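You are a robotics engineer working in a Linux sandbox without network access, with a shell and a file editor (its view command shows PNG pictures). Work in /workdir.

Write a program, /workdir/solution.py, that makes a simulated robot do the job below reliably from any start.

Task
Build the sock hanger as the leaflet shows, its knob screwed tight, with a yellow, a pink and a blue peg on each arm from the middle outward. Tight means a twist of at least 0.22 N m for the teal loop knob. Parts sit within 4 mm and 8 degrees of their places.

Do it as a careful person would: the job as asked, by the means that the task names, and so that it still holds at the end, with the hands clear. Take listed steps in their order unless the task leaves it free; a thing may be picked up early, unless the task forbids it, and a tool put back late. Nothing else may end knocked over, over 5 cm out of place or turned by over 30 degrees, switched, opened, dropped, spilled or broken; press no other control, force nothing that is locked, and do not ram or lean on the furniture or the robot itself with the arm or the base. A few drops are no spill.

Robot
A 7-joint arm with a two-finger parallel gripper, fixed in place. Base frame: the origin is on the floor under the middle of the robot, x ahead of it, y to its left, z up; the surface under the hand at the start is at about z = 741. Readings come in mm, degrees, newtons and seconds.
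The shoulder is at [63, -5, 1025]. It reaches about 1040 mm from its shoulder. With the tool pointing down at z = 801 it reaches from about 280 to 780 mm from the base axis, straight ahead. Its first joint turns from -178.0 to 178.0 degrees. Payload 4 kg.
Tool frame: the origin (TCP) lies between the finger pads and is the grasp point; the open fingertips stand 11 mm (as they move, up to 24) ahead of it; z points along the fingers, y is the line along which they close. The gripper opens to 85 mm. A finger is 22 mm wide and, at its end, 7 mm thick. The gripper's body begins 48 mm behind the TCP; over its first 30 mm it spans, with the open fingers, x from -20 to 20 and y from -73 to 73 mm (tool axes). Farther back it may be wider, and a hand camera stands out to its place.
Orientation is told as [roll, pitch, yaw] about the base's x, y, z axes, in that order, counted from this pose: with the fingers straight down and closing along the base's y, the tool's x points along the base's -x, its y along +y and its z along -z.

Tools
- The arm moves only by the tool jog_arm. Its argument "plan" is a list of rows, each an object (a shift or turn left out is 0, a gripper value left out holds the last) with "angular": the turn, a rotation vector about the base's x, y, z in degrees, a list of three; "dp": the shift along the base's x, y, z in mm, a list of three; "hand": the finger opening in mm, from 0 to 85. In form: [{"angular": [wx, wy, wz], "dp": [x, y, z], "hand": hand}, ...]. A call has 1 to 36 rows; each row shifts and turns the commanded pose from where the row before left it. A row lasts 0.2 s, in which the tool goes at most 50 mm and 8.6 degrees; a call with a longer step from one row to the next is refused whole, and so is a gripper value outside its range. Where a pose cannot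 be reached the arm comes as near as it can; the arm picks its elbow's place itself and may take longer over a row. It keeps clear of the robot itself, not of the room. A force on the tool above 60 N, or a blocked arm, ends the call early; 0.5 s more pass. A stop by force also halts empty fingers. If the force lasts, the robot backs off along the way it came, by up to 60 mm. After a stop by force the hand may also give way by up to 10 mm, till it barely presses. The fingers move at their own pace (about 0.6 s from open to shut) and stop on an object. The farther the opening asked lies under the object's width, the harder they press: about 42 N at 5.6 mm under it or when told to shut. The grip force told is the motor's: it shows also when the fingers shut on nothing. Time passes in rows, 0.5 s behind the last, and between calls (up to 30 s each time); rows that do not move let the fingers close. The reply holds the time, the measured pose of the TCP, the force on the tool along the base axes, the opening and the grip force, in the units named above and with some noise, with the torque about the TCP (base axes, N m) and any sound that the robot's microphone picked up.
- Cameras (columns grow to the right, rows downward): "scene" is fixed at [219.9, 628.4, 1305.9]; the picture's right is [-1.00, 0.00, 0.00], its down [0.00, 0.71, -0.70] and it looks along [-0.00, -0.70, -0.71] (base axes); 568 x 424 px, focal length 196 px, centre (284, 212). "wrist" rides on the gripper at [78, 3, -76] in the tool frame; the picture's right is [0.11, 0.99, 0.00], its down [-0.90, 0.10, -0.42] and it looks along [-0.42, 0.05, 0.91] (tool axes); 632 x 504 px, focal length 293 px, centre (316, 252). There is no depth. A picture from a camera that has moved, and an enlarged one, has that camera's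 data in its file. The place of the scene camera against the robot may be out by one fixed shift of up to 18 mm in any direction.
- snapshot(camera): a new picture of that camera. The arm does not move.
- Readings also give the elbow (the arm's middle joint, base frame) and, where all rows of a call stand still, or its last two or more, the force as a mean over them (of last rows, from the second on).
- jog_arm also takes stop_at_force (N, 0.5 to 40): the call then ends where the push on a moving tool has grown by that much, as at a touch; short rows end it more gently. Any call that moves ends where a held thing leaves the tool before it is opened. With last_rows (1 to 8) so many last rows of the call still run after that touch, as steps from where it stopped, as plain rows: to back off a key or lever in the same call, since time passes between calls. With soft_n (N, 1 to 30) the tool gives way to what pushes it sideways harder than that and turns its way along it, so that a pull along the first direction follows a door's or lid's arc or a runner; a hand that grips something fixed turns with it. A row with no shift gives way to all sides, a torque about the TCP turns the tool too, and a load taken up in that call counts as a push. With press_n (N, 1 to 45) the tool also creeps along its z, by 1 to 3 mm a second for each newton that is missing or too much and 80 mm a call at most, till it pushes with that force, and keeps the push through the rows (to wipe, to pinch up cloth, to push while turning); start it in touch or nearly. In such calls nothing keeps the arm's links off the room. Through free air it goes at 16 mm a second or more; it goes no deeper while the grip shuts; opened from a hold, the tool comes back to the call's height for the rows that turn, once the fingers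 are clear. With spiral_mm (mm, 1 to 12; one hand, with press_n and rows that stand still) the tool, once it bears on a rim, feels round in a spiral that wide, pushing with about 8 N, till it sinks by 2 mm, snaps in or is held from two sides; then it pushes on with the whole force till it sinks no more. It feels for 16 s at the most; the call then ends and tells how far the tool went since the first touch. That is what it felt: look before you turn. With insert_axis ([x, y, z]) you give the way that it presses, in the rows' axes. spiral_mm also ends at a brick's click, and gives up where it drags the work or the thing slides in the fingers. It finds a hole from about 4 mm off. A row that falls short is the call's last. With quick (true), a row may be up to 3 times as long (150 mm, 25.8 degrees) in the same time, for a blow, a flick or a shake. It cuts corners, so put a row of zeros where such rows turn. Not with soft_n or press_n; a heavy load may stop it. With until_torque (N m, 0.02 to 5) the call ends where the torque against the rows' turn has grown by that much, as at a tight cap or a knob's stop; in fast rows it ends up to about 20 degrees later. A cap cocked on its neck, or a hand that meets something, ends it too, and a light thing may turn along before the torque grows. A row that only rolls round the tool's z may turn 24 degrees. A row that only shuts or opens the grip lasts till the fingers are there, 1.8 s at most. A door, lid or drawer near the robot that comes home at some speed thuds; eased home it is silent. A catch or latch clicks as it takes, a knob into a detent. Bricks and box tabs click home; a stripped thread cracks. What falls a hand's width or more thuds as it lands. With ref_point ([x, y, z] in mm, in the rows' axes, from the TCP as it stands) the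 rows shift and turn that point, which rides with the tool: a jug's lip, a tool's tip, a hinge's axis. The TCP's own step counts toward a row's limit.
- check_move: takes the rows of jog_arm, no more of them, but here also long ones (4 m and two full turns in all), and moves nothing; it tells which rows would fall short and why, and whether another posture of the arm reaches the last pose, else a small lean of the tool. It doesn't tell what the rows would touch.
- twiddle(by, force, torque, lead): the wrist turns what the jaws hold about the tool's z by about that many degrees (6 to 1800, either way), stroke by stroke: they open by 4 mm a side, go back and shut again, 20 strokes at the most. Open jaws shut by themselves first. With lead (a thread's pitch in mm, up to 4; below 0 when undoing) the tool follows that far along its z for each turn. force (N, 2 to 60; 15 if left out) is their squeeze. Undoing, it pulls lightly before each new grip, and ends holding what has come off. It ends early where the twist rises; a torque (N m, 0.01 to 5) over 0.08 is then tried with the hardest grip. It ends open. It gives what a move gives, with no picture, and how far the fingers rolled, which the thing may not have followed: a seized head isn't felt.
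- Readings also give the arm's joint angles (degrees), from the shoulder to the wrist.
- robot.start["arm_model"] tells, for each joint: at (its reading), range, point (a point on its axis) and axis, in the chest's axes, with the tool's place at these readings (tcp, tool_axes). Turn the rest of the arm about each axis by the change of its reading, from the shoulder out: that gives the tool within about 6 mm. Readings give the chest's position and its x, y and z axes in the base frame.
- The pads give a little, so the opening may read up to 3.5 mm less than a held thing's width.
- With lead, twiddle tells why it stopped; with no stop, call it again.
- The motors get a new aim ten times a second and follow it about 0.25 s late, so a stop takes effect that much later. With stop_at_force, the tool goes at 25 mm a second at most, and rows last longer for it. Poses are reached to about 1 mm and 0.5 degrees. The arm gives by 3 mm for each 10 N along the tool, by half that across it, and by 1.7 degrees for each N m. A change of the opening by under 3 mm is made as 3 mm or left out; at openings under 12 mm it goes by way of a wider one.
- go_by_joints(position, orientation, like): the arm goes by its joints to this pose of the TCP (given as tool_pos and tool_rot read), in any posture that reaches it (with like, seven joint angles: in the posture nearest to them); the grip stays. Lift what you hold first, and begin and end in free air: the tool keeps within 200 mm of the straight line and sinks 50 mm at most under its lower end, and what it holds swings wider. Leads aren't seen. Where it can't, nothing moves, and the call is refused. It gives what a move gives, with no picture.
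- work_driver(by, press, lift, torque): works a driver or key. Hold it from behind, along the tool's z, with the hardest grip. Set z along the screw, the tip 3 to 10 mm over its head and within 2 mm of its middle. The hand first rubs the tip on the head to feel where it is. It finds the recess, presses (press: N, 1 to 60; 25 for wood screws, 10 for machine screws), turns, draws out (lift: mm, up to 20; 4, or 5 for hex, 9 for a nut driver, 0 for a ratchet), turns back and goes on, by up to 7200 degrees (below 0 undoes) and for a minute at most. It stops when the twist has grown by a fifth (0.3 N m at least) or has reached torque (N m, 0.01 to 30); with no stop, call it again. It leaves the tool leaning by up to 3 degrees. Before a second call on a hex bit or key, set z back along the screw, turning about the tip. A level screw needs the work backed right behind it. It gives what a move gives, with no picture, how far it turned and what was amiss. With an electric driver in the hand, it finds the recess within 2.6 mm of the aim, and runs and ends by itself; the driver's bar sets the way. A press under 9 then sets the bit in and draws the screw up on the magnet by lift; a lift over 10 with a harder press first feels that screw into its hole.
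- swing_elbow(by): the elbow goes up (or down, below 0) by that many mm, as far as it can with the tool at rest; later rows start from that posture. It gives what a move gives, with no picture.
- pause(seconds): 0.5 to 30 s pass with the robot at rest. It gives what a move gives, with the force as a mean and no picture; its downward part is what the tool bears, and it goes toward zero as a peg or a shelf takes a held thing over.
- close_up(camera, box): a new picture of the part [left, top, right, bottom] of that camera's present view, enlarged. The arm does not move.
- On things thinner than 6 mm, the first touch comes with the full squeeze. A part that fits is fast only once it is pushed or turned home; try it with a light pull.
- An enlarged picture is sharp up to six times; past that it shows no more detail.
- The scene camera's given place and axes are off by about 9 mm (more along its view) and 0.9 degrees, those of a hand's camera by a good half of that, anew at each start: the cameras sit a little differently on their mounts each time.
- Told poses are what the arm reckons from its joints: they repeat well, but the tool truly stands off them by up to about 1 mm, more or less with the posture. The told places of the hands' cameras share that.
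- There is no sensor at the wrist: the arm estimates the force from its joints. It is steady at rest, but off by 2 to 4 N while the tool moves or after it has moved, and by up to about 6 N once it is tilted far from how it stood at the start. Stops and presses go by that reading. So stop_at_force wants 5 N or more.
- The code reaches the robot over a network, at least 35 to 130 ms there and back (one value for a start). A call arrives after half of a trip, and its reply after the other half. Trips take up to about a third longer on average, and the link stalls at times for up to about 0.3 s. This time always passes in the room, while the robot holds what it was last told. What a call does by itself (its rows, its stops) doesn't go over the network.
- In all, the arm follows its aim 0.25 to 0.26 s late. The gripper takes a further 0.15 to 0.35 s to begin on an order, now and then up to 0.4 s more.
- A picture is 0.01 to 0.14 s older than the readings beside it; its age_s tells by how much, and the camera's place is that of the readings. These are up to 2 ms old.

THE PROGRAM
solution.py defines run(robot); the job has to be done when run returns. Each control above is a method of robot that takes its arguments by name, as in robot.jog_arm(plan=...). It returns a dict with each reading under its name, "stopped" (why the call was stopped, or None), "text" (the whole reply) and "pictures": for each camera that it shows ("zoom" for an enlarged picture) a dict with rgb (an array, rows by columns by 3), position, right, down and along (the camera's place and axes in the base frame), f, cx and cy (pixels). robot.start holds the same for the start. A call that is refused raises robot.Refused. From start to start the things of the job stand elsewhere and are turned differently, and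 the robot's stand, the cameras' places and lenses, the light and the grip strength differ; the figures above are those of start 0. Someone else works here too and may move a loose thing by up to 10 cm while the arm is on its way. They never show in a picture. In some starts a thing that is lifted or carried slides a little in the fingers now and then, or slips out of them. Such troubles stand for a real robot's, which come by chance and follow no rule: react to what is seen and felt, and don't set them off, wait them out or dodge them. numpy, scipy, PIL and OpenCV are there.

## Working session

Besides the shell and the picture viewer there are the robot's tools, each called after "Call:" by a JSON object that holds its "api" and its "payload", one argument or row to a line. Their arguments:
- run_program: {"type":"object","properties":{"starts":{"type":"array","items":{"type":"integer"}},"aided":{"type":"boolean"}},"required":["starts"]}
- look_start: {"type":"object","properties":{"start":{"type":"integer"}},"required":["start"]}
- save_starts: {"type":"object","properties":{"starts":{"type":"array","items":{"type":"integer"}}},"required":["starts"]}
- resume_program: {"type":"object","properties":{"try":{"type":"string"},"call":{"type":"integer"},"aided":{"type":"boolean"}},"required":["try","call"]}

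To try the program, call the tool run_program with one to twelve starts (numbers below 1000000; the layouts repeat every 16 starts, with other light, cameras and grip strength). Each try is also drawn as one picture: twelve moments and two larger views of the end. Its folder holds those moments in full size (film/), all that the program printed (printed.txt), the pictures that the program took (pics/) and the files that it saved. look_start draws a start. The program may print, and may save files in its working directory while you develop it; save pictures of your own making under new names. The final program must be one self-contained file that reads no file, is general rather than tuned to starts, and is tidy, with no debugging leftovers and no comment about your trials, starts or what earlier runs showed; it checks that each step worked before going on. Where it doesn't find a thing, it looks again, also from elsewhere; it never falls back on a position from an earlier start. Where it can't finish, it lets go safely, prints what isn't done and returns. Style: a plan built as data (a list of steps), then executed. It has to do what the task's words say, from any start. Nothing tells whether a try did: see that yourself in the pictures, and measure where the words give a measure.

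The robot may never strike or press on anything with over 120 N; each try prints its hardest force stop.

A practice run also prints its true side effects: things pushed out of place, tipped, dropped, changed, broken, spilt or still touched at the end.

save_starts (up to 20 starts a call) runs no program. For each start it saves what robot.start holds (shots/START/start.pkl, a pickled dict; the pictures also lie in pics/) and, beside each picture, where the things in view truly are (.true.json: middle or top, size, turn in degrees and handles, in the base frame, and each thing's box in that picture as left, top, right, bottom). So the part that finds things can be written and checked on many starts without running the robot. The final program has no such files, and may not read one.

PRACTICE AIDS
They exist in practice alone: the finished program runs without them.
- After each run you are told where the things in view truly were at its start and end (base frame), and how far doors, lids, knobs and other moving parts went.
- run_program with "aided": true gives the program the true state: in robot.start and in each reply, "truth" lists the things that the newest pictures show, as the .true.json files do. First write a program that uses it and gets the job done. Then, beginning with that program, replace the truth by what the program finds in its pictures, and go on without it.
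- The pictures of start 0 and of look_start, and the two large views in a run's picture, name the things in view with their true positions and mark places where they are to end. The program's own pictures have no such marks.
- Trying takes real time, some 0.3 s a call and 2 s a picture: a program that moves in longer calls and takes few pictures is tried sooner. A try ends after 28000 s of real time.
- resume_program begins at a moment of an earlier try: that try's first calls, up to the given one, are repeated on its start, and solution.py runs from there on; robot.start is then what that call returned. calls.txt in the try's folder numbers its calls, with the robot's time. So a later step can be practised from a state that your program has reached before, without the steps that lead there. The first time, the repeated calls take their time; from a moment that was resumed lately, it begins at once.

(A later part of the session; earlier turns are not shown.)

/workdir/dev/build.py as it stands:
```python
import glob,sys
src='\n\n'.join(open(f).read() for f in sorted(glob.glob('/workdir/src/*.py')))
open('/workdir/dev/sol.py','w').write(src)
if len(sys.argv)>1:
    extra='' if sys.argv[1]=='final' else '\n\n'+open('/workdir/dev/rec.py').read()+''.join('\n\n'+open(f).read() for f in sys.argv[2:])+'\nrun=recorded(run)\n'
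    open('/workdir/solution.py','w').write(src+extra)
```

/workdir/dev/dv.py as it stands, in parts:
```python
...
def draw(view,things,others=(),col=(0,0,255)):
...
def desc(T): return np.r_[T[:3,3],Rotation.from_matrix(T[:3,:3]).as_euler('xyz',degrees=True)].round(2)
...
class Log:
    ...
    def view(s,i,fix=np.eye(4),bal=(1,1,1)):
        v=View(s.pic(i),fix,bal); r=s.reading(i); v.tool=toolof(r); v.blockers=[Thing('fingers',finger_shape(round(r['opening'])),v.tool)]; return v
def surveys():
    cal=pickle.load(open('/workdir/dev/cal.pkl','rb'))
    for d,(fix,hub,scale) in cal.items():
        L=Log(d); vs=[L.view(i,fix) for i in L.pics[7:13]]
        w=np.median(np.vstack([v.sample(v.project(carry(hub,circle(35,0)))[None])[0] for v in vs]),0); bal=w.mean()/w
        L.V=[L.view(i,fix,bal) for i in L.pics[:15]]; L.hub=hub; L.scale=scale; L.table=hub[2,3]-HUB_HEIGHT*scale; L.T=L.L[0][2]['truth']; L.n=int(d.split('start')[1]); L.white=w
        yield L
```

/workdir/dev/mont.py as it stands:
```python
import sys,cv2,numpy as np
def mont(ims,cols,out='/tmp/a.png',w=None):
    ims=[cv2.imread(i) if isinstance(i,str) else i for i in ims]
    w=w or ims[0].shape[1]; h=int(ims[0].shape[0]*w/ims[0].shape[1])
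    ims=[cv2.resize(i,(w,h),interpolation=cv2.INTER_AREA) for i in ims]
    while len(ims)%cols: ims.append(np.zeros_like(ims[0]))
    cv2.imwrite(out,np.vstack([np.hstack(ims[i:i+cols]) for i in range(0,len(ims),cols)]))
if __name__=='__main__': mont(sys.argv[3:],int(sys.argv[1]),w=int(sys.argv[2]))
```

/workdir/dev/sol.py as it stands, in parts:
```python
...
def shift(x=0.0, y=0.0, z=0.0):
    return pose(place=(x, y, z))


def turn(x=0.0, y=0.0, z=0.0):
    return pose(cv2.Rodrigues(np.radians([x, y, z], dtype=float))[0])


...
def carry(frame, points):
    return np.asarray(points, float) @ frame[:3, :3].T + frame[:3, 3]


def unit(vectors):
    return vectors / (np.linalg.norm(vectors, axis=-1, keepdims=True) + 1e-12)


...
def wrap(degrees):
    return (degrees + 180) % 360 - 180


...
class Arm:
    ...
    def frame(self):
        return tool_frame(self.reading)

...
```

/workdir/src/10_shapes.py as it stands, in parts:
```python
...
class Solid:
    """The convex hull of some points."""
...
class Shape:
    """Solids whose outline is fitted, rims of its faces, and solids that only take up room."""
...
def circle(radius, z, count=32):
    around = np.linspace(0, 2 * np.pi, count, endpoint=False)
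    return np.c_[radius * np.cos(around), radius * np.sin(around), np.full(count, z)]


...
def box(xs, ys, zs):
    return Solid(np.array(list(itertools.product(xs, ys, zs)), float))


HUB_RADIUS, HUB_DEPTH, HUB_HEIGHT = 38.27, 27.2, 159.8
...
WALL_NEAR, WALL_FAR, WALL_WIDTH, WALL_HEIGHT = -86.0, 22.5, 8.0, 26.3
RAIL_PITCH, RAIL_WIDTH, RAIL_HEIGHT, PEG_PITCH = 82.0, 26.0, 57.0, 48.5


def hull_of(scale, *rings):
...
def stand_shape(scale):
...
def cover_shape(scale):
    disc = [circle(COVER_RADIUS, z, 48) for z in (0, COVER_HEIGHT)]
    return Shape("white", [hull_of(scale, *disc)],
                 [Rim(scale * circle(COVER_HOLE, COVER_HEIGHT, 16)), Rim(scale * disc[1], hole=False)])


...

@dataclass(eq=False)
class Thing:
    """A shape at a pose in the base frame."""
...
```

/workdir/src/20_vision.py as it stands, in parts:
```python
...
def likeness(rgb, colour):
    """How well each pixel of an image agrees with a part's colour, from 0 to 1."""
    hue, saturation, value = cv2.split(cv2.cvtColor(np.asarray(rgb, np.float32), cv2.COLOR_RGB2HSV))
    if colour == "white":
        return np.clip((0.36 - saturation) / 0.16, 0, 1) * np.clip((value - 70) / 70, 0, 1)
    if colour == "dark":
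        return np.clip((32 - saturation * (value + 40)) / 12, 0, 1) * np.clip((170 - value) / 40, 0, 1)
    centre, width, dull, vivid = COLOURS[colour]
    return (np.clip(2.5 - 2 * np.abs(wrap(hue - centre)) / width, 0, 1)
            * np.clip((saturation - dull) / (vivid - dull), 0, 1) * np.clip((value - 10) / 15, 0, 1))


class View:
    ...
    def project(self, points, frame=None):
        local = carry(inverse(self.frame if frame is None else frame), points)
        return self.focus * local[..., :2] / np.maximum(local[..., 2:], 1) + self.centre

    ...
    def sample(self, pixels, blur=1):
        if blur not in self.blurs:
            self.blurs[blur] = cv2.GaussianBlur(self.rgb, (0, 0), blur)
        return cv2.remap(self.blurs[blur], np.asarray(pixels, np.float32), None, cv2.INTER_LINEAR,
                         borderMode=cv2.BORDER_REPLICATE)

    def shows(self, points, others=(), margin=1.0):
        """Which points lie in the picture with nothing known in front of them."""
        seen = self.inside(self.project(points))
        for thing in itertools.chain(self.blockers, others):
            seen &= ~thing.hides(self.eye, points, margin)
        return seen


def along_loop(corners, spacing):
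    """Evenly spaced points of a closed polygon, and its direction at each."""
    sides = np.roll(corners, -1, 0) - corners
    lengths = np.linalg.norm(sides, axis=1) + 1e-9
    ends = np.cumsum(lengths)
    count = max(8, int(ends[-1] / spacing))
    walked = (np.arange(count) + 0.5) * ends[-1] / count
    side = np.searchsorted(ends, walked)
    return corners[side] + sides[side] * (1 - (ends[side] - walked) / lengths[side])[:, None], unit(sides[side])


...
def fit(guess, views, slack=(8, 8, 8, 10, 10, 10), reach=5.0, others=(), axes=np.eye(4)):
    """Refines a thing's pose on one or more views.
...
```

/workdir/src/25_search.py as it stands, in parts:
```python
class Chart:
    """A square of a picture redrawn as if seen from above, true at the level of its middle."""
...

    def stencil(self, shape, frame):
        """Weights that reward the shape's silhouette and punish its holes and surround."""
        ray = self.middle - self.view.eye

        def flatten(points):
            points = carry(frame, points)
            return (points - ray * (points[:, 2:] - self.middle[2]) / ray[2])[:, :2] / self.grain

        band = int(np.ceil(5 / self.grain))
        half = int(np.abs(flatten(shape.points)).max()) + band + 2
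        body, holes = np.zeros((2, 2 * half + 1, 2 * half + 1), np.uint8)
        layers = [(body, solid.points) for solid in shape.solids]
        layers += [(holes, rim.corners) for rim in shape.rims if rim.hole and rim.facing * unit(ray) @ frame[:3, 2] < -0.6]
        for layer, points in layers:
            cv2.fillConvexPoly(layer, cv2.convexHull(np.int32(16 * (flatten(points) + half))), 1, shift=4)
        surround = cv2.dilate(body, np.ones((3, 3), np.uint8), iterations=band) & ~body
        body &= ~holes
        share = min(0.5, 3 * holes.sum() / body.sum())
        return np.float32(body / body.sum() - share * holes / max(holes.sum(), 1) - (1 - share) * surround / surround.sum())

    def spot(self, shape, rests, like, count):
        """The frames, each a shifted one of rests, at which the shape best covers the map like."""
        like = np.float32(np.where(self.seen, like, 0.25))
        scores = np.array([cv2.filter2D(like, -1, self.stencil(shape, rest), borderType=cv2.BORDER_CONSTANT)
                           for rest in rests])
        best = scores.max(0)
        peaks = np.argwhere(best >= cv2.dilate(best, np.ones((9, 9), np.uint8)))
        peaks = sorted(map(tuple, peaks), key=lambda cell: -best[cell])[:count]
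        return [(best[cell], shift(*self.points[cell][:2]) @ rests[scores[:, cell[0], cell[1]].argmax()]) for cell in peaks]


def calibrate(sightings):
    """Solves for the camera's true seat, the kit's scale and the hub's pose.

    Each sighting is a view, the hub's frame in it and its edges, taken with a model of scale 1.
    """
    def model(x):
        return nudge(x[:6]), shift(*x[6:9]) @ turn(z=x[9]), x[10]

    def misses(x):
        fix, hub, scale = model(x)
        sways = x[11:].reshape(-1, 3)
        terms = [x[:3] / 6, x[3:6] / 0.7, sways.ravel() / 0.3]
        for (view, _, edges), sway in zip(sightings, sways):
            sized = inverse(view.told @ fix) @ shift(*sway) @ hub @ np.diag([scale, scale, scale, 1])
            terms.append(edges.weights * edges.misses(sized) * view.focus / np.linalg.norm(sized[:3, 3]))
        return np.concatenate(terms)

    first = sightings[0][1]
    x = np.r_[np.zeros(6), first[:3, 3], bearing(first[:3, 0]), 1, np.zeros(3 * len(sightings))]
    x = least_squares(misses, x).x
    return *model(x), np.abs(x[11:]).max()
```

View /tmp/a.png

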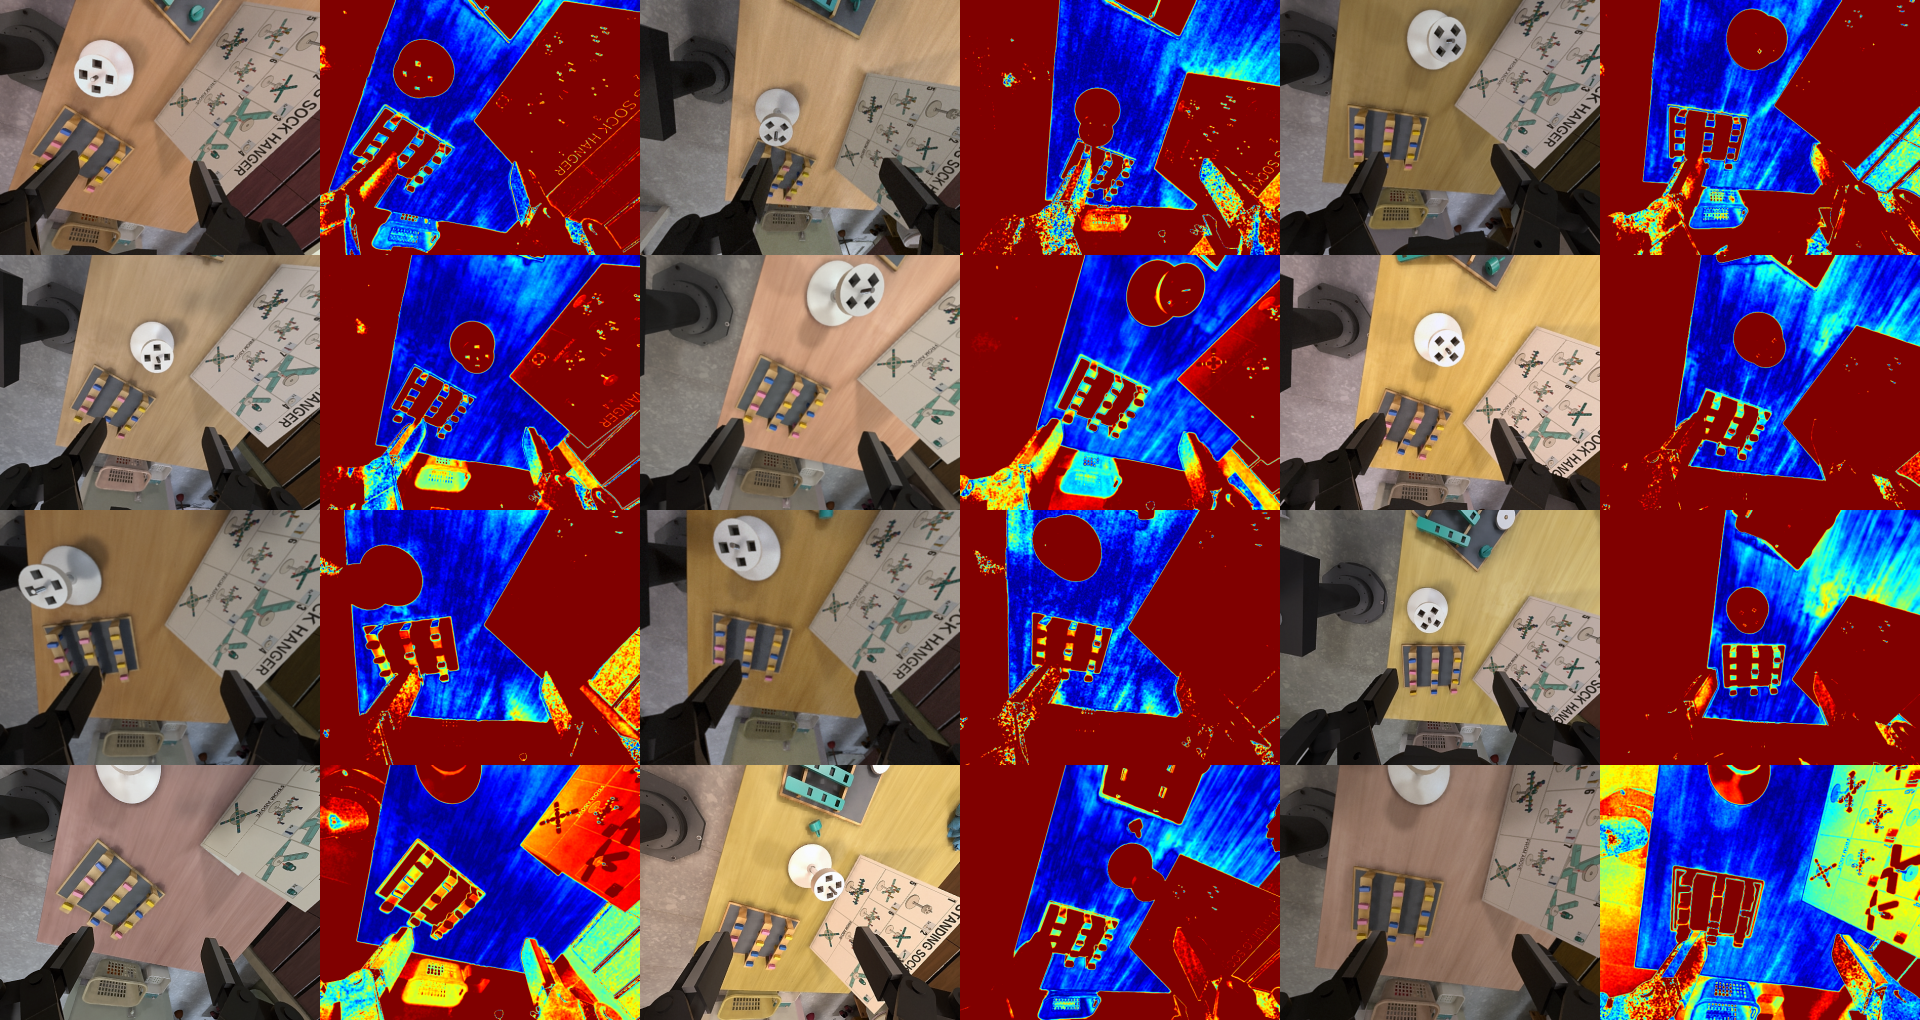

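```bash
cd /workdir && python3 - <<'E'
s=open('src/10_shapes.py').read()
s=s.replace('''PEG_PITCH = 82.0, 26.0, 57.0, 48.5
''','''PEG_PITCH = 82.0, 26.0, 57.0, 48.5
LEAFLET_WIDTH, LEAFLET_HEIGHT, LEAFLET_LEAN = 430.0, 330.0, 30.0
''')
s=s.replace('''@dataclass(eq=False)
class Thing:''','''def leaflet_shape():
    """A board that leans back toward +x; only its lower part is fitted."""
    def board(front, low, high):
        edge = LEAFLET_WIDTH / 2 - front
        return Solid(carry(turn(y=LEAFLET_LEAN), box((front, 2), (-edge, edge), (low, high)).points))

    return Shape("paper", [board(0, 0, 120)], extras=[board(-2, 115, LEAFLET_HEIGHT)])


@dataclass(eq=False)
class Thing:''')
open('src/10_shapes.py','w').write(s)
s=open('src/20_vision.py').read()
s=s.replace('''    centre, width, dull, vivid''','''    if colour == "paper":
        return np.clip(2 - np.hypot((saturation - 0.16) / 0.055, wrap(hue - 30) / 18), 0, 1) * (value > 70)
    centre, width, dull, vivid''')
open('src/20_vision.py','w').write(s)
s=open('src/25_search.py').read()
a=s.index('    def stencil'); b=s.index('def calibrate')
s=s[:a]+'''    def stencil(self, shape, frame):
        """Weights that reward the shape's silhouette and punish its holes and surround."""
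        eye = self.view.eye

        def flatten(points):
            rays = carry(frame, points) - eye
            return (eye + rays * (self.middle[2] - eye[2]) / rays[:, 2:] - self.middle)[:, :2] / self.grain

        band = max(3, int(np.ceil(5 / self.grain)))
        half = int(np.abs(flatten(shape.points)).max()) + band + 2
        body, holes = np.zeros((2, 2 * half + 1, 2 * half + 1), np.uint8)
        slant = unit(eye - self.middle) @ frame[:3, 2]
        layers = [(body, solid.points) for solid in shape.solids]
        layers += [(holes, rim.corners) for rim in shape.rims if rim.hole and rim.facing * slant > 0.6]
        for layer, points in layers:
            cv2.fillConvexPoly(layer, cv2.convexHull(np.int32(16 * (flatten(points) + half))), 1, shift=4)
        surround = cv2.dilate(body, np.ones((3, 3), np.uint8), iterations=band) & ~body
        body &= ~holes
        share = min(0.5, 3 * holes.sum() / body.sum())
        return np.float32(body / body.sum() - share * holes / max(holes.sum(), 1) - (1 - share) * surround / surround.sum())

    def in_line(self, shape, rest, point):
        """The frame rest, shifted level till the shape's middle is seen at that point of the chart."""
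        middle, ray = carry(rest, shape.middle), point - self.view.eye
        return shift(*(self.view.eye + ray * (middle[2] - self.view.eye[2]) / ray[2] - middle)) @ rest

    def spot(self, shape, rests, like, count):
        """Scores and frames, each a shifted one of rests, at which the shape best covers the map like."""
        like = np.float32(np.where(self.seen, like, 0.25))
        stencils = (self.stencil(shape, self.in_line(shape, rest, self.middle)) for rest in rests)
        scores = np.array([cv2.filter2D(like, -1, stencil, borderType=cv2.BORDER_CONSTANT) for stencil in stencils])
        best, which = scores.max(0), scores.argmax(0)
        peaks = np.argwhere((best >= cv2.dilate(best, np.ones((11, 11), np.uint8))) & (best > 0.15))
        peaks = sorted(map(tuple, peaks), key=lambda cell: -best[cell])[:count]
        return [(best[cell], self.in_line(shape, rests[which[cell]], self.points[cell])) for cell in peaks]


'''+s[b:]
open('src/25_search.py','w').write(s)
E
cat > dev/t7.py <<'E'
from dv import *
import time
ims=[];out={};cases=[]
def hsv(c): return cv2.cvtColor(np.float32(c).reshape(1,1,3),cv2.COLOR_RGB2HSV)[0,0]*[1,100,1]
def full(): return Shape('paper',[Solid(carry(turn(y=sol.LEAFLET_LEAN),box((0,2),(-sol.LEAFLET_WIDTH/2,sol.LEAFLET_WIDTH/2),(0,sol.LEAFLET_HEIGHT)).points))])
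for L in surveys():
    stand=Thing('stand',stand_shape(L.scale),L.hub); z=L.table; sh=leaflet_shape(); t0=time.time(); c=[]
    for v in L.V[1:4]:
        ch=Chart(v,[v.eye[0]+150,v.eye[1],z],640,8,[stand])
        for s,F in ch.spot(sh,[shift(z=z)@turn(z=a) for a in range(-60,61,4)],likeness(ch.rgb,'paper'),3): c.append((s,fit(Thing('l',sh,F),L.V[1:4],(20,20,1,.3,.3,4),20,[stand])))
    c.sort(key=lambda a:-a[0]-a[1].quality); t=c[0][1]; v=L.V[2]; P=carry(t.frame@turn(y=30),[(0,y,zz) for y in range(-200,200,20) for zz in range(10,200,20)])
    print(L.n,round(L.scale,3),[(round(float(s),2),round(float(t.quality),2),t.frame[:2,3].round().tolist()) for s,t in c[:4]],desc(t.frame)-[0,0,L.table,0,0,0],round(time.time()-t0,1),hsv(np.median(v.sample(v.project(P[v.shows(P)])[None])[0],0)))
    for v in L.V[2:4]: ims.append(draw(v,[Thing('l',full(),t.frame)]))
    out[L.n]=t.frame
mont(ims,6,w=320); pickle.dump(out,open('dev/leaf.pkl','wb'))
E
python3 dev/t7.py
```

```text
0 0.996 [(0.44, 0.85, [709.0, 304.0]), (0.42, 0.85, [709.0, 304.0]), (0.49, 0.24, [819.0, 18.0]), (0.4, 0.29, [1035.0, 406.0])] [709.09 304.39   1.18  -0.05   0.04 -11.34] 0.5 [ 22.88  17.67 165.68]
1 1.039 [(0.49, 0.88, [810.0, 90.0]), (0.49, 0.87, [810.0, 89.0]), (0.5, 0.35, [928.0, 64.0]), (0.34, 0.46, [853.0, 96.0])] [809.89  89.86   0.92  -0.13  -0.01   8.35] 0.5 [ 33.66  14.62 146.83]
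2 0.973 [(0.43, 0.82, [775.0, 326.0]), (0.35, 0.87, [776.0, 326.0]), (0.52, 0.35, [856.0, 40.0]), (0.4, 0.39, [1129.0, 92.0])] [775.   325.95   0.27   0.03   0.   -14.12] 0.5 [ 21.1   12.11 156.44]
3 0.986 [(0.52, 0.84, [793.0, 350.0]), (0.47, 0.84, [793.0, 350.0]), (0.49, 0.24, [883.0, 69.0]), (0.37, 0.19, [849.0, 202.0])] [792.83 349.66   0.41  -0.03  -0.   -11.75] 0.4 [ 24.58   9.45 180.21]
4 1.007 [(0.39, 0.89, [887.0, 346.0]), (0.38, 0.35, [145.0, -354.0]), (0.38, 0.32, [597.0, -427.0]), (0.43, 0.26, [929.0, 310.0])] [886.64 346.43   0.35   0.01   0.01 -16.23] 0.5 [ 32.06  14.2  192.36]
5 0.989 [(0.31, 0.79, [833.0, 149.0]), (0.42, 0.32, [1127.0, 101.0]), (0.35, 0.37, [1011.0, 162.0]), (0.41, 0.26, [944.0, 99.0])] [832.61 148.81   0.62   0.06   0.04  -9.86] 0.5 [ 23.98  22.24 218.3 ]
6 0.991 [(0.49, 0.9, [693.0, 300.0]), (0.4, 0.9, [693.0, 300.0]), (0.4, 0.64, [687.0, 257.0]), (0.5, 0.23, [794.0, 4.0])] [693.07 300.47   1.1    0.03   0.04  -8.16] 0.5 [ 29.6   12.15 144.97]
7 0.999 [(0.48, 0.9, [698.0, 292.0]), (0.42, 0.9, [698.0, 292.0]), (0.51, 0.22, [798.0, 1.0]), (0.35, 0.3, [1068.0, 274.0])] [697.62 292.3    1.18  -0.01   0.03  -5.73] 0.4 [ 31.97  14.33 150.59]
9 1.005 [(0.5, 0.86, [873.0, 146.0]), (0.54, 0.35, [959.0, 137.0]), (0.47, 0.39, [1128.0, 162.0]), (0.4, 0.34, [658.0, -533.0])] [873.45 145.51   0.51  -0.     0.03  -8.04] 0.5 [ 20.72  15.43 177.3 ]
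11 1.035 [(0.48, 0.86, [760.0, 478.0]), (0.33, 0.43, [740.0, 367.0]), (0.36, 0.16, [865.0, 217.0]), (0.32, 0.1, [822.0, 331.0])] [759.5  478.26   0.6   -0.01   0.01 -10.03] 0.4 [ 48.08  11.78 154.41]Traceback (most recent call last):
  File "/workdir/dev/t7.py", line 12, in <module>
    print(L.n,round(L.scale,3),[(round(float(s),2),round(float(t.quality),2),t.frame[:2,3].round().tolist()) for s,t in c[:4]],desc(t.frame)-[0,0,L.table,0,0,0],round(time.time()-t0,1),hsv(np.median(v.sample(v.project(P[v.shows(P)])[None])[0],0)))
                                                                                                                                                                                                       ~~~~~~~~^^^^^^^^^^^^^^^^^^^^^^^^^^^^^^^^
  File "/workdir/dev/sol.py", line 362, in sample
    return cv2.remap(self.blurs[blur], np.asarray(pixels, np.float32), None, cv2.INTER_LINEAR,
           ~~~~~~~~~^^^^^^^^^^^^^^^^^^^^^^^^^^^^^^^^^^^^^^^^^^^^^^^^^^^^^^^^^^^^^^^^^^^^^^^^^^
                     borderMode=cv2.BORDER_REPLICATE)
                     ^^^^^^^^^^^^^^^^^^^^^^^^^^^^^^^^
cv2.error: OpenCV(4.12.0) /io/opencv/modules/imgproc/src/imgwarp.cpp:1703: error: (-215:Assertion failed) !_map1.empty() in function 'remap'
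```

View /tmp/a.png

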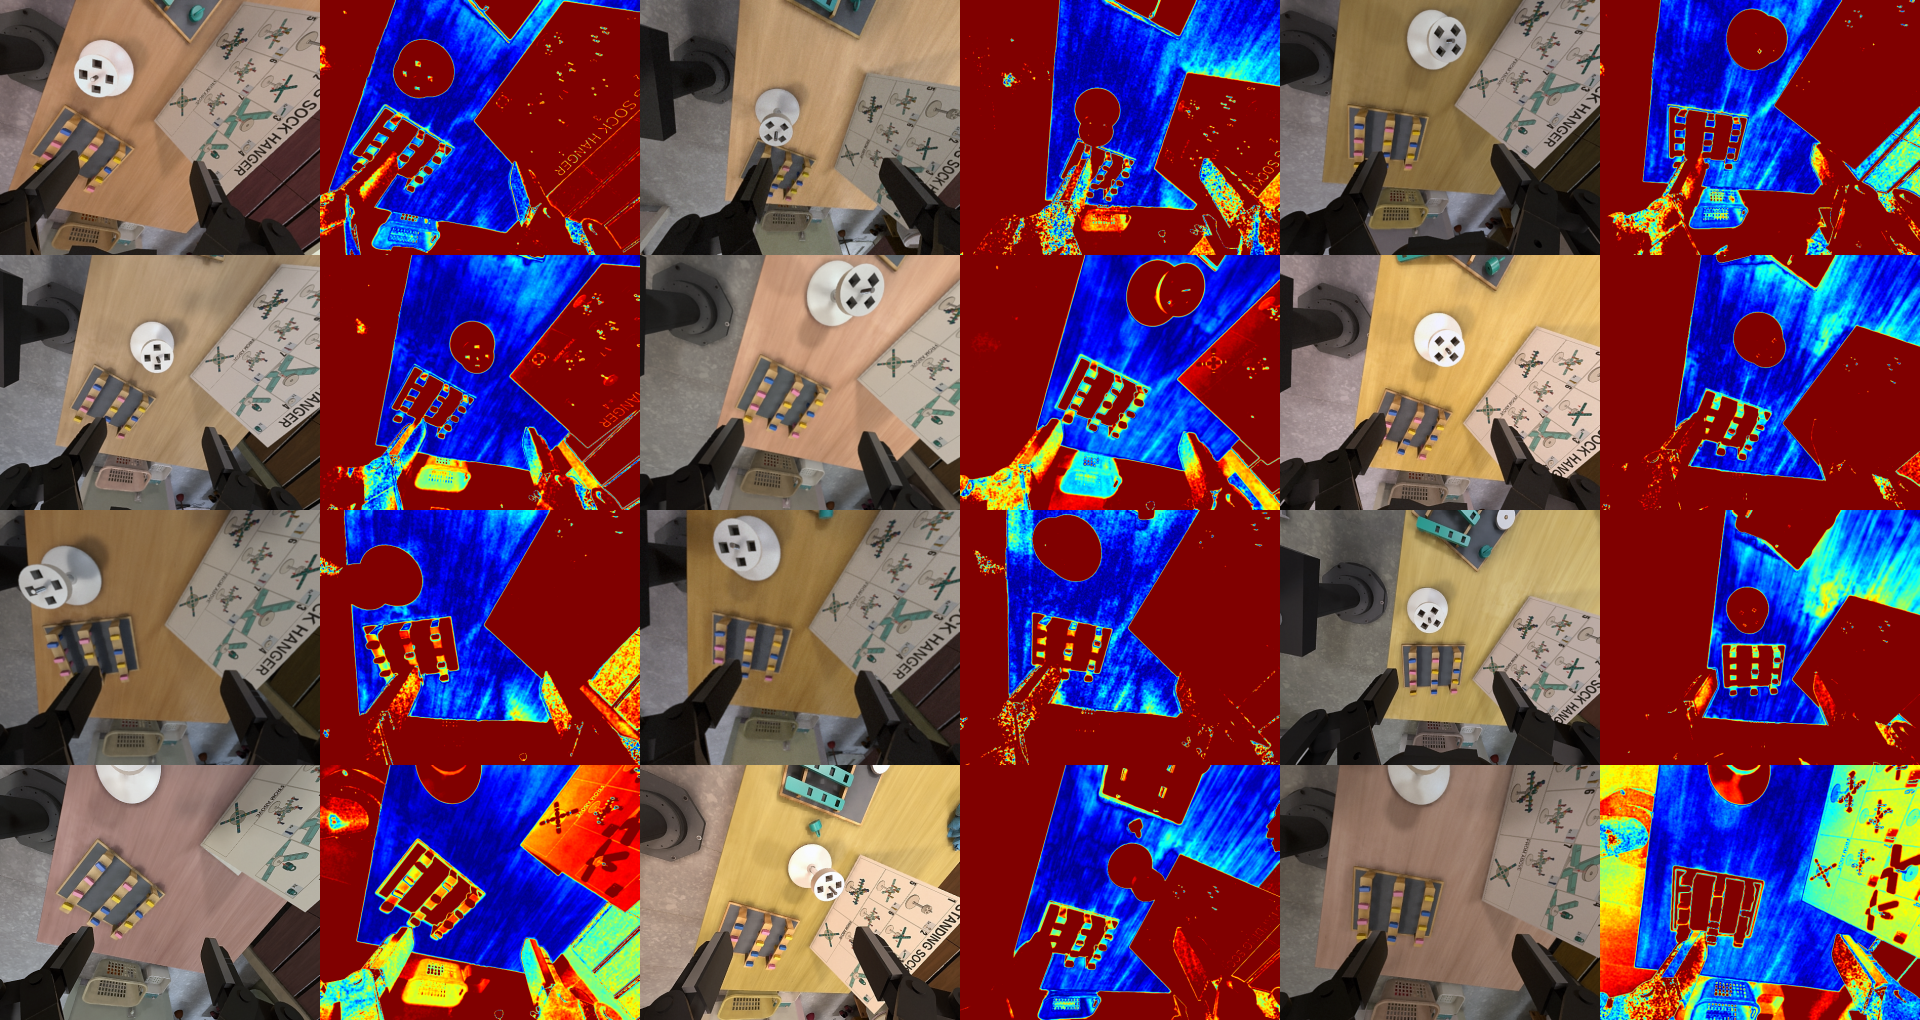

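```bash
cd /workdir && python3 - <<'E'
s=open('src/10_shapes.py').read()
s=s.replace('Shape("paper"','Shape("white"')
open('src/10_shapes.py','w').write(s)
s=open('src/20_vision.py').read()
s=s.replace('''    if colour == "paper":
        return np.clip(2 - np.hypot((saturation - 0.16) / 0.055, wrap(hue - 30) / 18), 0, 1) * (value > 70)
''','')
s=s.replace('''def along_loop''','''def colours_at(points, views, others=()):
    """The colours of those points that the views show."""
    return np.vstack([view.sample(view.project(points)[None])[0][view.shows(points, others)] for view in views])


def along_loop''')
open('src/20_vision.py','w').write(s)
s=open('dev/dv.py').read()
s=s.replace("w=np.median(np.vstack([v.sample(v.project(carry(hub,circle(35,0)))[None])[0] for v in vs]),0); bal","w=colours_at(carry(hub,scale*np.vstack([circle(35,1.5),circle(35,-146),circle(55,-146)])),vs+[L.view(i,fix) for i in L.pics[1:4]],[Thing('s',stand_shape(scale),hub)]); L.nw=(w.max(1)<248).sum(); w=np.median(w[w.max(1)<248],0); bal")
open('dev/dv.py','w').write(s)
E
cat > dev/t7.py <<'E'
from dv import *
import time
ims=[];out={};cases=[]
def hsv(c): return cv2.cvtColor(np.float32(c).reshape(1,1,3),cv2.COLOR_RGB2HSV)[0,0]*[1,100,1]
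def full(): return Shape('white',[Solid(carry(turn(y=sol.LEAFLET_LEAN),box((0,2),(-sol.LEAFLET_WIDTH/2,sol.LEAFLET_WIDTH/2),(0,sol.LEAFLET_HEIGHT)).points))])
for L in surveys():
    stand=Thing('stand',stand_shape(L.scale),L.hub); z=L.table; sh=leaflet_shape(); t0=time.time(); c=[]
    wood=np.median(colours_at(carry(L.hub,circle(100,-HUB_HEIGHT*L.scale,64)),L.V[1:4],[stand]),0)
    for v in L.V[1:4]:
        ch=Chart(v,[v.eye[0]+150,v.eye[1],z],640,8,[stand])
        like=np.clip(np.linalg.norm(unit(ch.rgb)-unit(wood),axis=2)/.1,0,1)*(ch.rgb.max(2)>80)
        for s,F in ch.spot(sh,[shift(z=z)@turn(z=a) for a in range(-44,45,4)],like,5): c.append((s,fit(Thing('l',sh,F),L.V[1:4],(20,20,1,.3,.3,4),20,[stand])))
    c.sort(key=lambda a:-a[0]-a[1].quality); t=c[0][1]; v=L.V[2]; P=carry(t.frame@turn(y=30),[(0,y,zz) for y in range(-200,200,20) for zz in range(10,200,20)])
    print(L.n,L.nw,L.white.round(),[(round(float(s),2),round(float(t.quality),2),t.frame[:2,3].round().tolist()) for s,t in c[:3]],round(time.time()-t0,1),hsv(np.median(colours_at(P,L.V[1:4]),0)))
    top=lambda n:np.array([[*t['centre'][:2],t['foot_top_z'][1]] for t in L.T if n in t['name']])
    print('     ',[(n,hsv(np.median(colours_at(top(n),L.V[13:15]),0)).astype(int).tolist()) for n in ('yellow','pink','blue')],hsv(wood))
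    for v in L.V[2:4]: ims.append(draw(v,[Thing('l',full(),t.frame)]))
    out[L.n]=t.frame
mont(ims,6,w=320); pickle.dump(out,open('dev/leaf.pkl','wb'))
E
python3 dev/t7.py
```

```text
0 183 [242. 218. 189.] [(0.44, 0.86, [709.0, 304.0]), (0.43, 0.86, [709.0, 304.0]), (0.44, 0.39, [261.0, 279.0])] 0.6 [ 26.95  16.85 171.95]
      [('yellow', [48, 79, 198]), ('pink', [344, 39, 199]), ('blue', [224, 52, 178])] [ 27.34  44.01 171.22]
1 368 [207. 194. 171.] [(0.37, 0.9, [810.0, 90.0]), (0.48, 0.45, [276.0, 393.0]), (0.54, 0.33, [929.0, 64.0])] 0.6 [ 34.01  14.11 148.55]
      [('yellow', [51, 72, 179]), ('pink', [352, 34, 192]), ('blue', [225, 49, 170])] [ 32.29  41.07 183.81]
2 398 [219. 203. 178.] [(0.31, 0.89, [775.0, 326.0]), (0.55, 0.39, [1134.0, 175.0]), (0.65, 0.22, [266.0, -128.0])] 0.6 [ 19.72  12.32 162.86]
      [('yellow', [46, 83, 190]), ('pink', [341, 41, 211]), ('blue', [222, 60, 187])] [ 38.31  48.03 140.26]
3 442 [206. 212. 192.] [(0.48, 0.85, [793.0, 350.0]), (0.46, 0.71, [790.0, 349.0]), (0.52, 0.34, [1127.0, 217.0])] 0.6 [ 20.86  10.78 152.53]
      [('yellow', [48, 74, 194]), ('pink', [340, 35, 197]), ('blue', [226, 43, 181])] [ 31.69  35.81 142.02]
4 239 [225. 232. 216.] [(0.36, 0.72, [881.0, 328.0]), (0.4, 0.35, [145.0, -277.0]), (0.4, 0.34, [146.0, -255.0])] 0.6 [ 24.39  10.67 190.46]
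      [('yellow', [48, 72, 237]), ('pink', [329, 30, 227]), ('blue', [217, 53, 210])] [ 20.69  33.47 207.24]
5 77 [244. 229. 186.] [(0.43, 0.86, [832.0, 149.0]), (0.42, 0.59, [817.0, 148.0]), (0.5, 0.45, [1124.0, 122.0])] 0.6 [ 18.34  11.54 198.2 ]
      [('yellow', [50, 68, 217]), ('pink', [335, 33, 218]), ('blue', [223, 50, 206])] [ 41.19  50.98 202.54]
6 434 [201. 182. 161.] [(0.35, 0.91, [693.0, 300.0]), (0.34, 0.58, [681.0, 219.0]), (0.58, 0.2, [248.0, -136.0])] 0.6 [ 35.01  11.95 150.9 ]
      [('yellow', [46, 73, 191]), ('pink', [333, 36, 194]), ('blue', [219, 57, 167])] [ 32.44  51.49 135.97]
7 383 [216. 198. 167.] [(0.36, 0.91, [698.0, 292.0]), (0.4, 0.8, [697.0, 292.0]), (0.58, 0.28, [940.0, 123.0])] 0.5 [ 29.94  13.5  148.93]
      [('yellow', [43, 71, 217]), ('pink', [322, 39, 208]), ('blue', [218, 58, 184])] [ 36.41  56.38 135.94]
9 343 [221. 223. 191.] [(0.42, 0.89, [873.0, 146.0]), (0.46, 0.55, [851.0, 161.0]), (0.57, 0.42, [1144.0, 162.0])] 0.6 [ 22.49  14.02 176.67]
      [('yellow', [50, 83, 219]), ('pink', [335, 38, 218]), ('blue', [220, 64, 209])] [ 43.64  48.25 179.42]
11 366 [220. 205. 171.] [(0.42, 0.82, [759.0, 473.0]), (0.47, 0.59, [937.0, 613.0]), (0.7, 0.24, [290.0, -113.0])] 0.6 [ 45.32  10.64 159.29]
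      [('yellow', [48, 73, 199]), ('pink', [339, 35, 200]), ('blue', [222, 44, 183])] [ 11.33  26.15 146.51]
12 8 [247. 240. 228.] [(0.4, 0.76, [844.0, 31.0]), (0.51, 0.36, [953.0, 72.0]), (0.43, 0.33, [1129.0, 85.0])] 0.6 [ 32.    24.22 230.19]
      [('yellow', [52, 61, 246]), ('pink', [334, 27, 246]), ('blue', [219, 44, 226])] [ 42.89  52.59 201.25]
14 384 [214. 211. 171.] [(0.48, 0.26, [273.0, -129.0]), (0.39, 0.29, [1005.0, -461.0]), (0.24, 0.43, [1120.0, 265.0])] 0.5 [31.4  14.32 99.97]
      [('yellow', [44, 70, 186]), ('pink', [338, 37, 189]), ('blue', [219, 58, 158])] [ 19.16  27.8  153.83]
```

View /tmp/a.png

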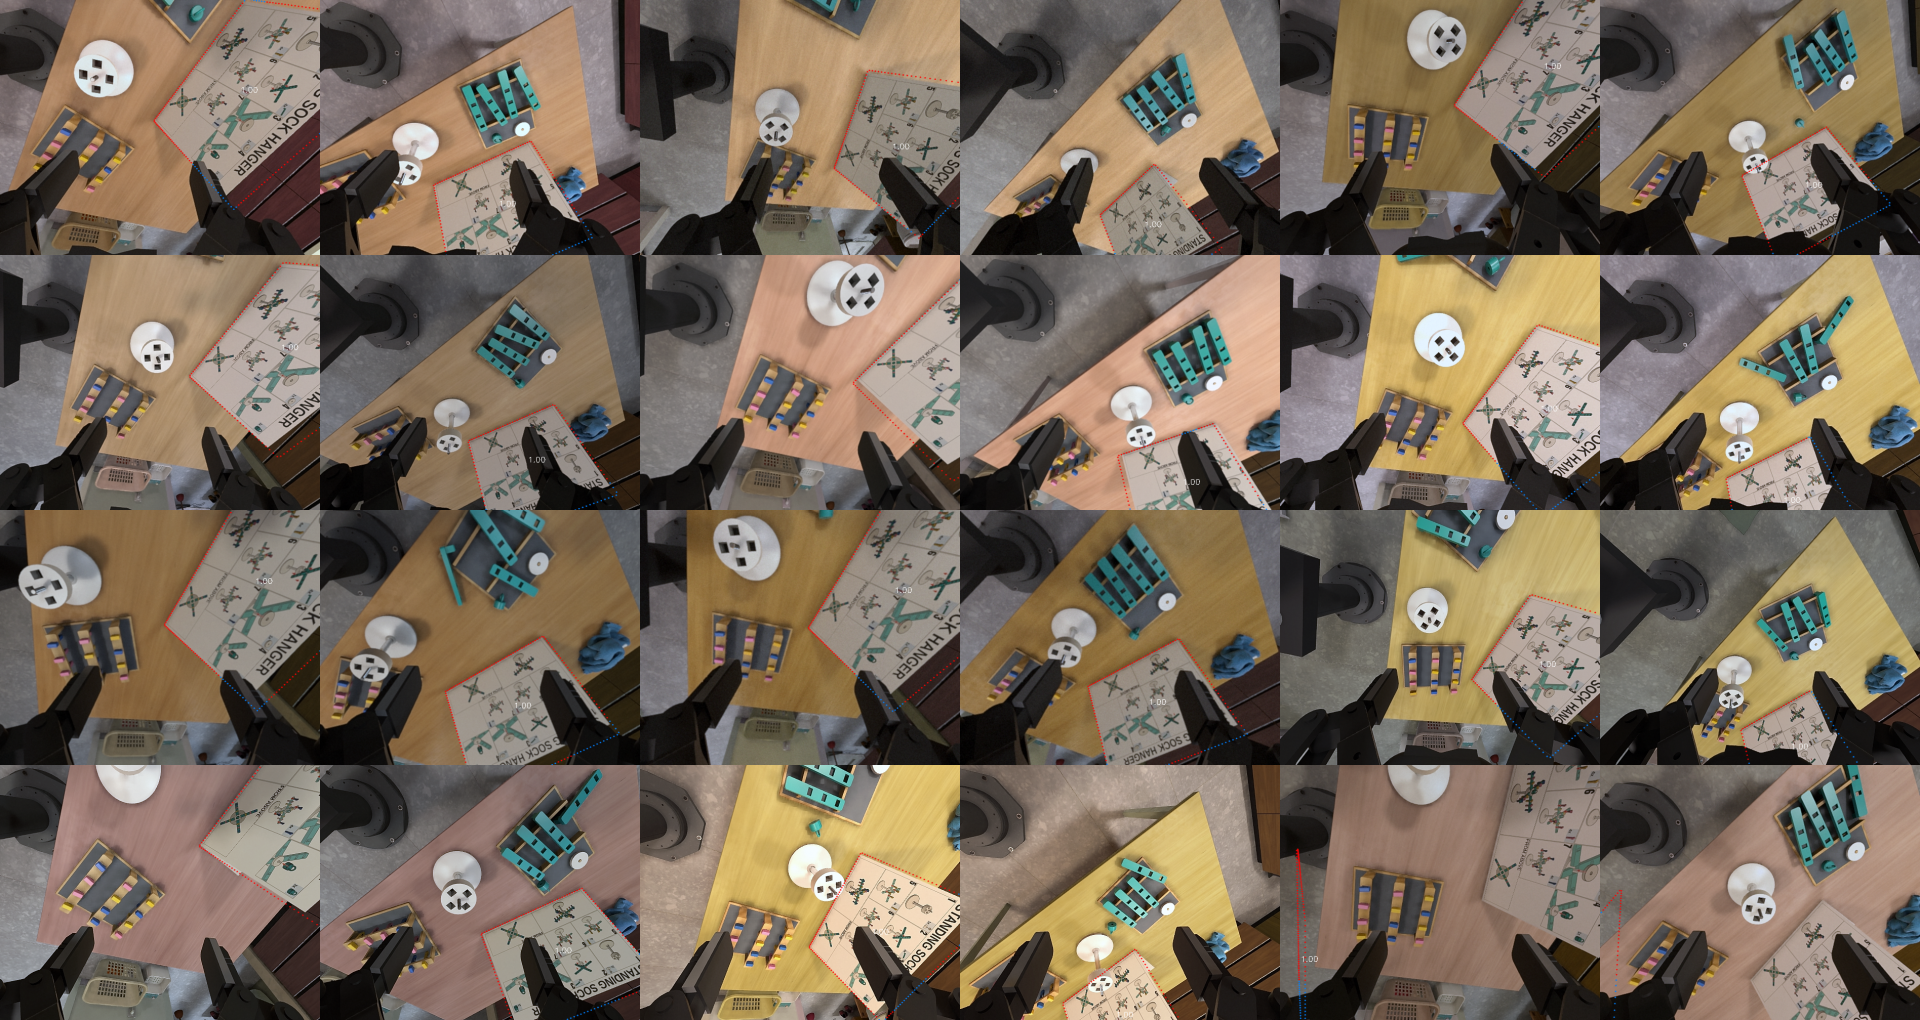

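```bash
cd /workdir && python3 - <<'E'
s=open('src/10_shapes.py').read()
a=s.index('def leaflet_shape'); b=s.index('@dataclass(eq=False)\nclass Thing')
s=s[:a]+'''def leaflet_shape():
    """A board that leans back toward +x."""
    board = box((0, 2), (-LEAFLET_WIDTH / 2, LEAFLET_WIDTH / 2), (0, LEAFLET_HEIGHT))
    return Shape("white", [Solid(carry(turn(y=LEAFLET_LEAN), board.points))])


'''+s[b:]
s=s.replace('430.0, 330.0, 30.0','430.0, 305.0, 30.0')
open('src/10_shapes.py','w').write(s)
s=open('src/25_search.py').read()
s=s.replace('''def calibrate''','''def find_leaflet(views, near):
    """Tries every place behind a point of the table for a pale board with wood round its foot."""
    def border(inset):
        edge = LEAFLET_WIDTH / 2 - inset
        return ([(0, y, 2 * inset) for y in np.linspace(-195, 195, 10)]
                + [(0, y, z) for y in (-edge, edge) for z in (25, 50, 75, 100)])

    places = near + [(x, y, 0) for x in range(50, 520, 12) for y in range(-360, 360, 12)]
    dullness = [np.clip(rgb.min(2) / (rgb.max(2) + 15), 0.5, 0.8)
                for rgb in (cv2.GaussianBlur(view.rgb, (0, 0), 2) for view in views)]
    found = []
    for yaw in range(-42, 43, 3):
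        points = places[:, None] + carry(turn(z=yaw) @ turn(y=LEAFLET_LEAN), border(12) + border(-12))
        scores = 0
        for view, dull in zip(views, dullness):
            values = cv2.remap(dull, np.float32(view.project(points)), None, cv2.INTER_NEAREST, borderValue=np.nan)
            within, without = np.split(values, 2, axis=1)
            scores += np.nansum(np.clip(within - without, -0.08, 0.08), axis=1)
        found.append((scores.max(), shift(*places[scores.argmax()]) @ turn(z=yaw)))
    fits = [fit(Thing("leaflet", leaflet_shape(), frame), views, (12, 12, 1, 0.3, 0.3, 3), 12)
            for _, frame in sorted(found, key=lambda entry: -entry[0])[:4]]
    return max(fits, key=lambda thing: thing.quality)


def calibrate''')
open('src/25_search.py','w').write(s)
E
cat > dev/t7.py <<'E'
from dv import *
import time
ims=[];out={};cases=[]
for L in surveys():
    t0=time.time(); t=find_leaflet(L.V[1:4],np.r_[L.hub[:2,3],L.table])
    print(L.n,desc(t.frame),t.frame[:2,3]-L.hub[:2,3],round(t.quality,2),round(time.time()-t0,1))
    for v in L.V[2:3]: ims.append(draw(v,[t]))
    out[L.n]=t.frame
mont(ims,4,w=400); pickle.dump(out,open('dev/leaf.pkl','wb'))
E
python3 dev/t7.py
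```

```text
0 [709.33 304.05 741.48   0.12   0.04 -11.31] [231.11 117.84] 0.84 0.5
1 [812.23  82.46 745.14   0.39   0.12   9.01] [288.77  -6.21] 0.9 0.5
2 [775.11 325.91 740.9    0.12  -0.08 -14.08] [183.89  45.64] 0.79 0.4
3 [792.92 349.76 746.62   0.08  -0.05 -11.69] [220.98 155.65] 0.84 0.4
4 [886.61 346.38 749.66   0.07   0.03 -16.13] [259.41  20.55] 0.85 0.4
5 [833.19 146.28 748.88   0.11   0.08  -9.82] [248.38 -63.61] 0.92 0.4
6 [693.25 300.42 730.12   0.05   0.05  -8.19] [314.19 160.1 ] 0.86 0.4
7 [697.89 292.04 737.66   0.09  -0.03  -5.76] [258.7  60.7] 0.87 0.4
9 [874.45 144.61 730.42   0.07   0.05  -8.29] [329.27 -34.95] 0.91 0.4
11 [759.42 478.34 740.11  -0.24   0.06 -10.04] [297.15 132.9 ] 0.83 0.4
12 [843.85  33.84 745.3   -0.28  -0.12  -2.87] [ 145.95 -117.7 ] 0.78 0.5
14 [740.39 304.64 740.22  -0.03   0.1   13.46] [252.18 -53.26] 0.86 0.5
```

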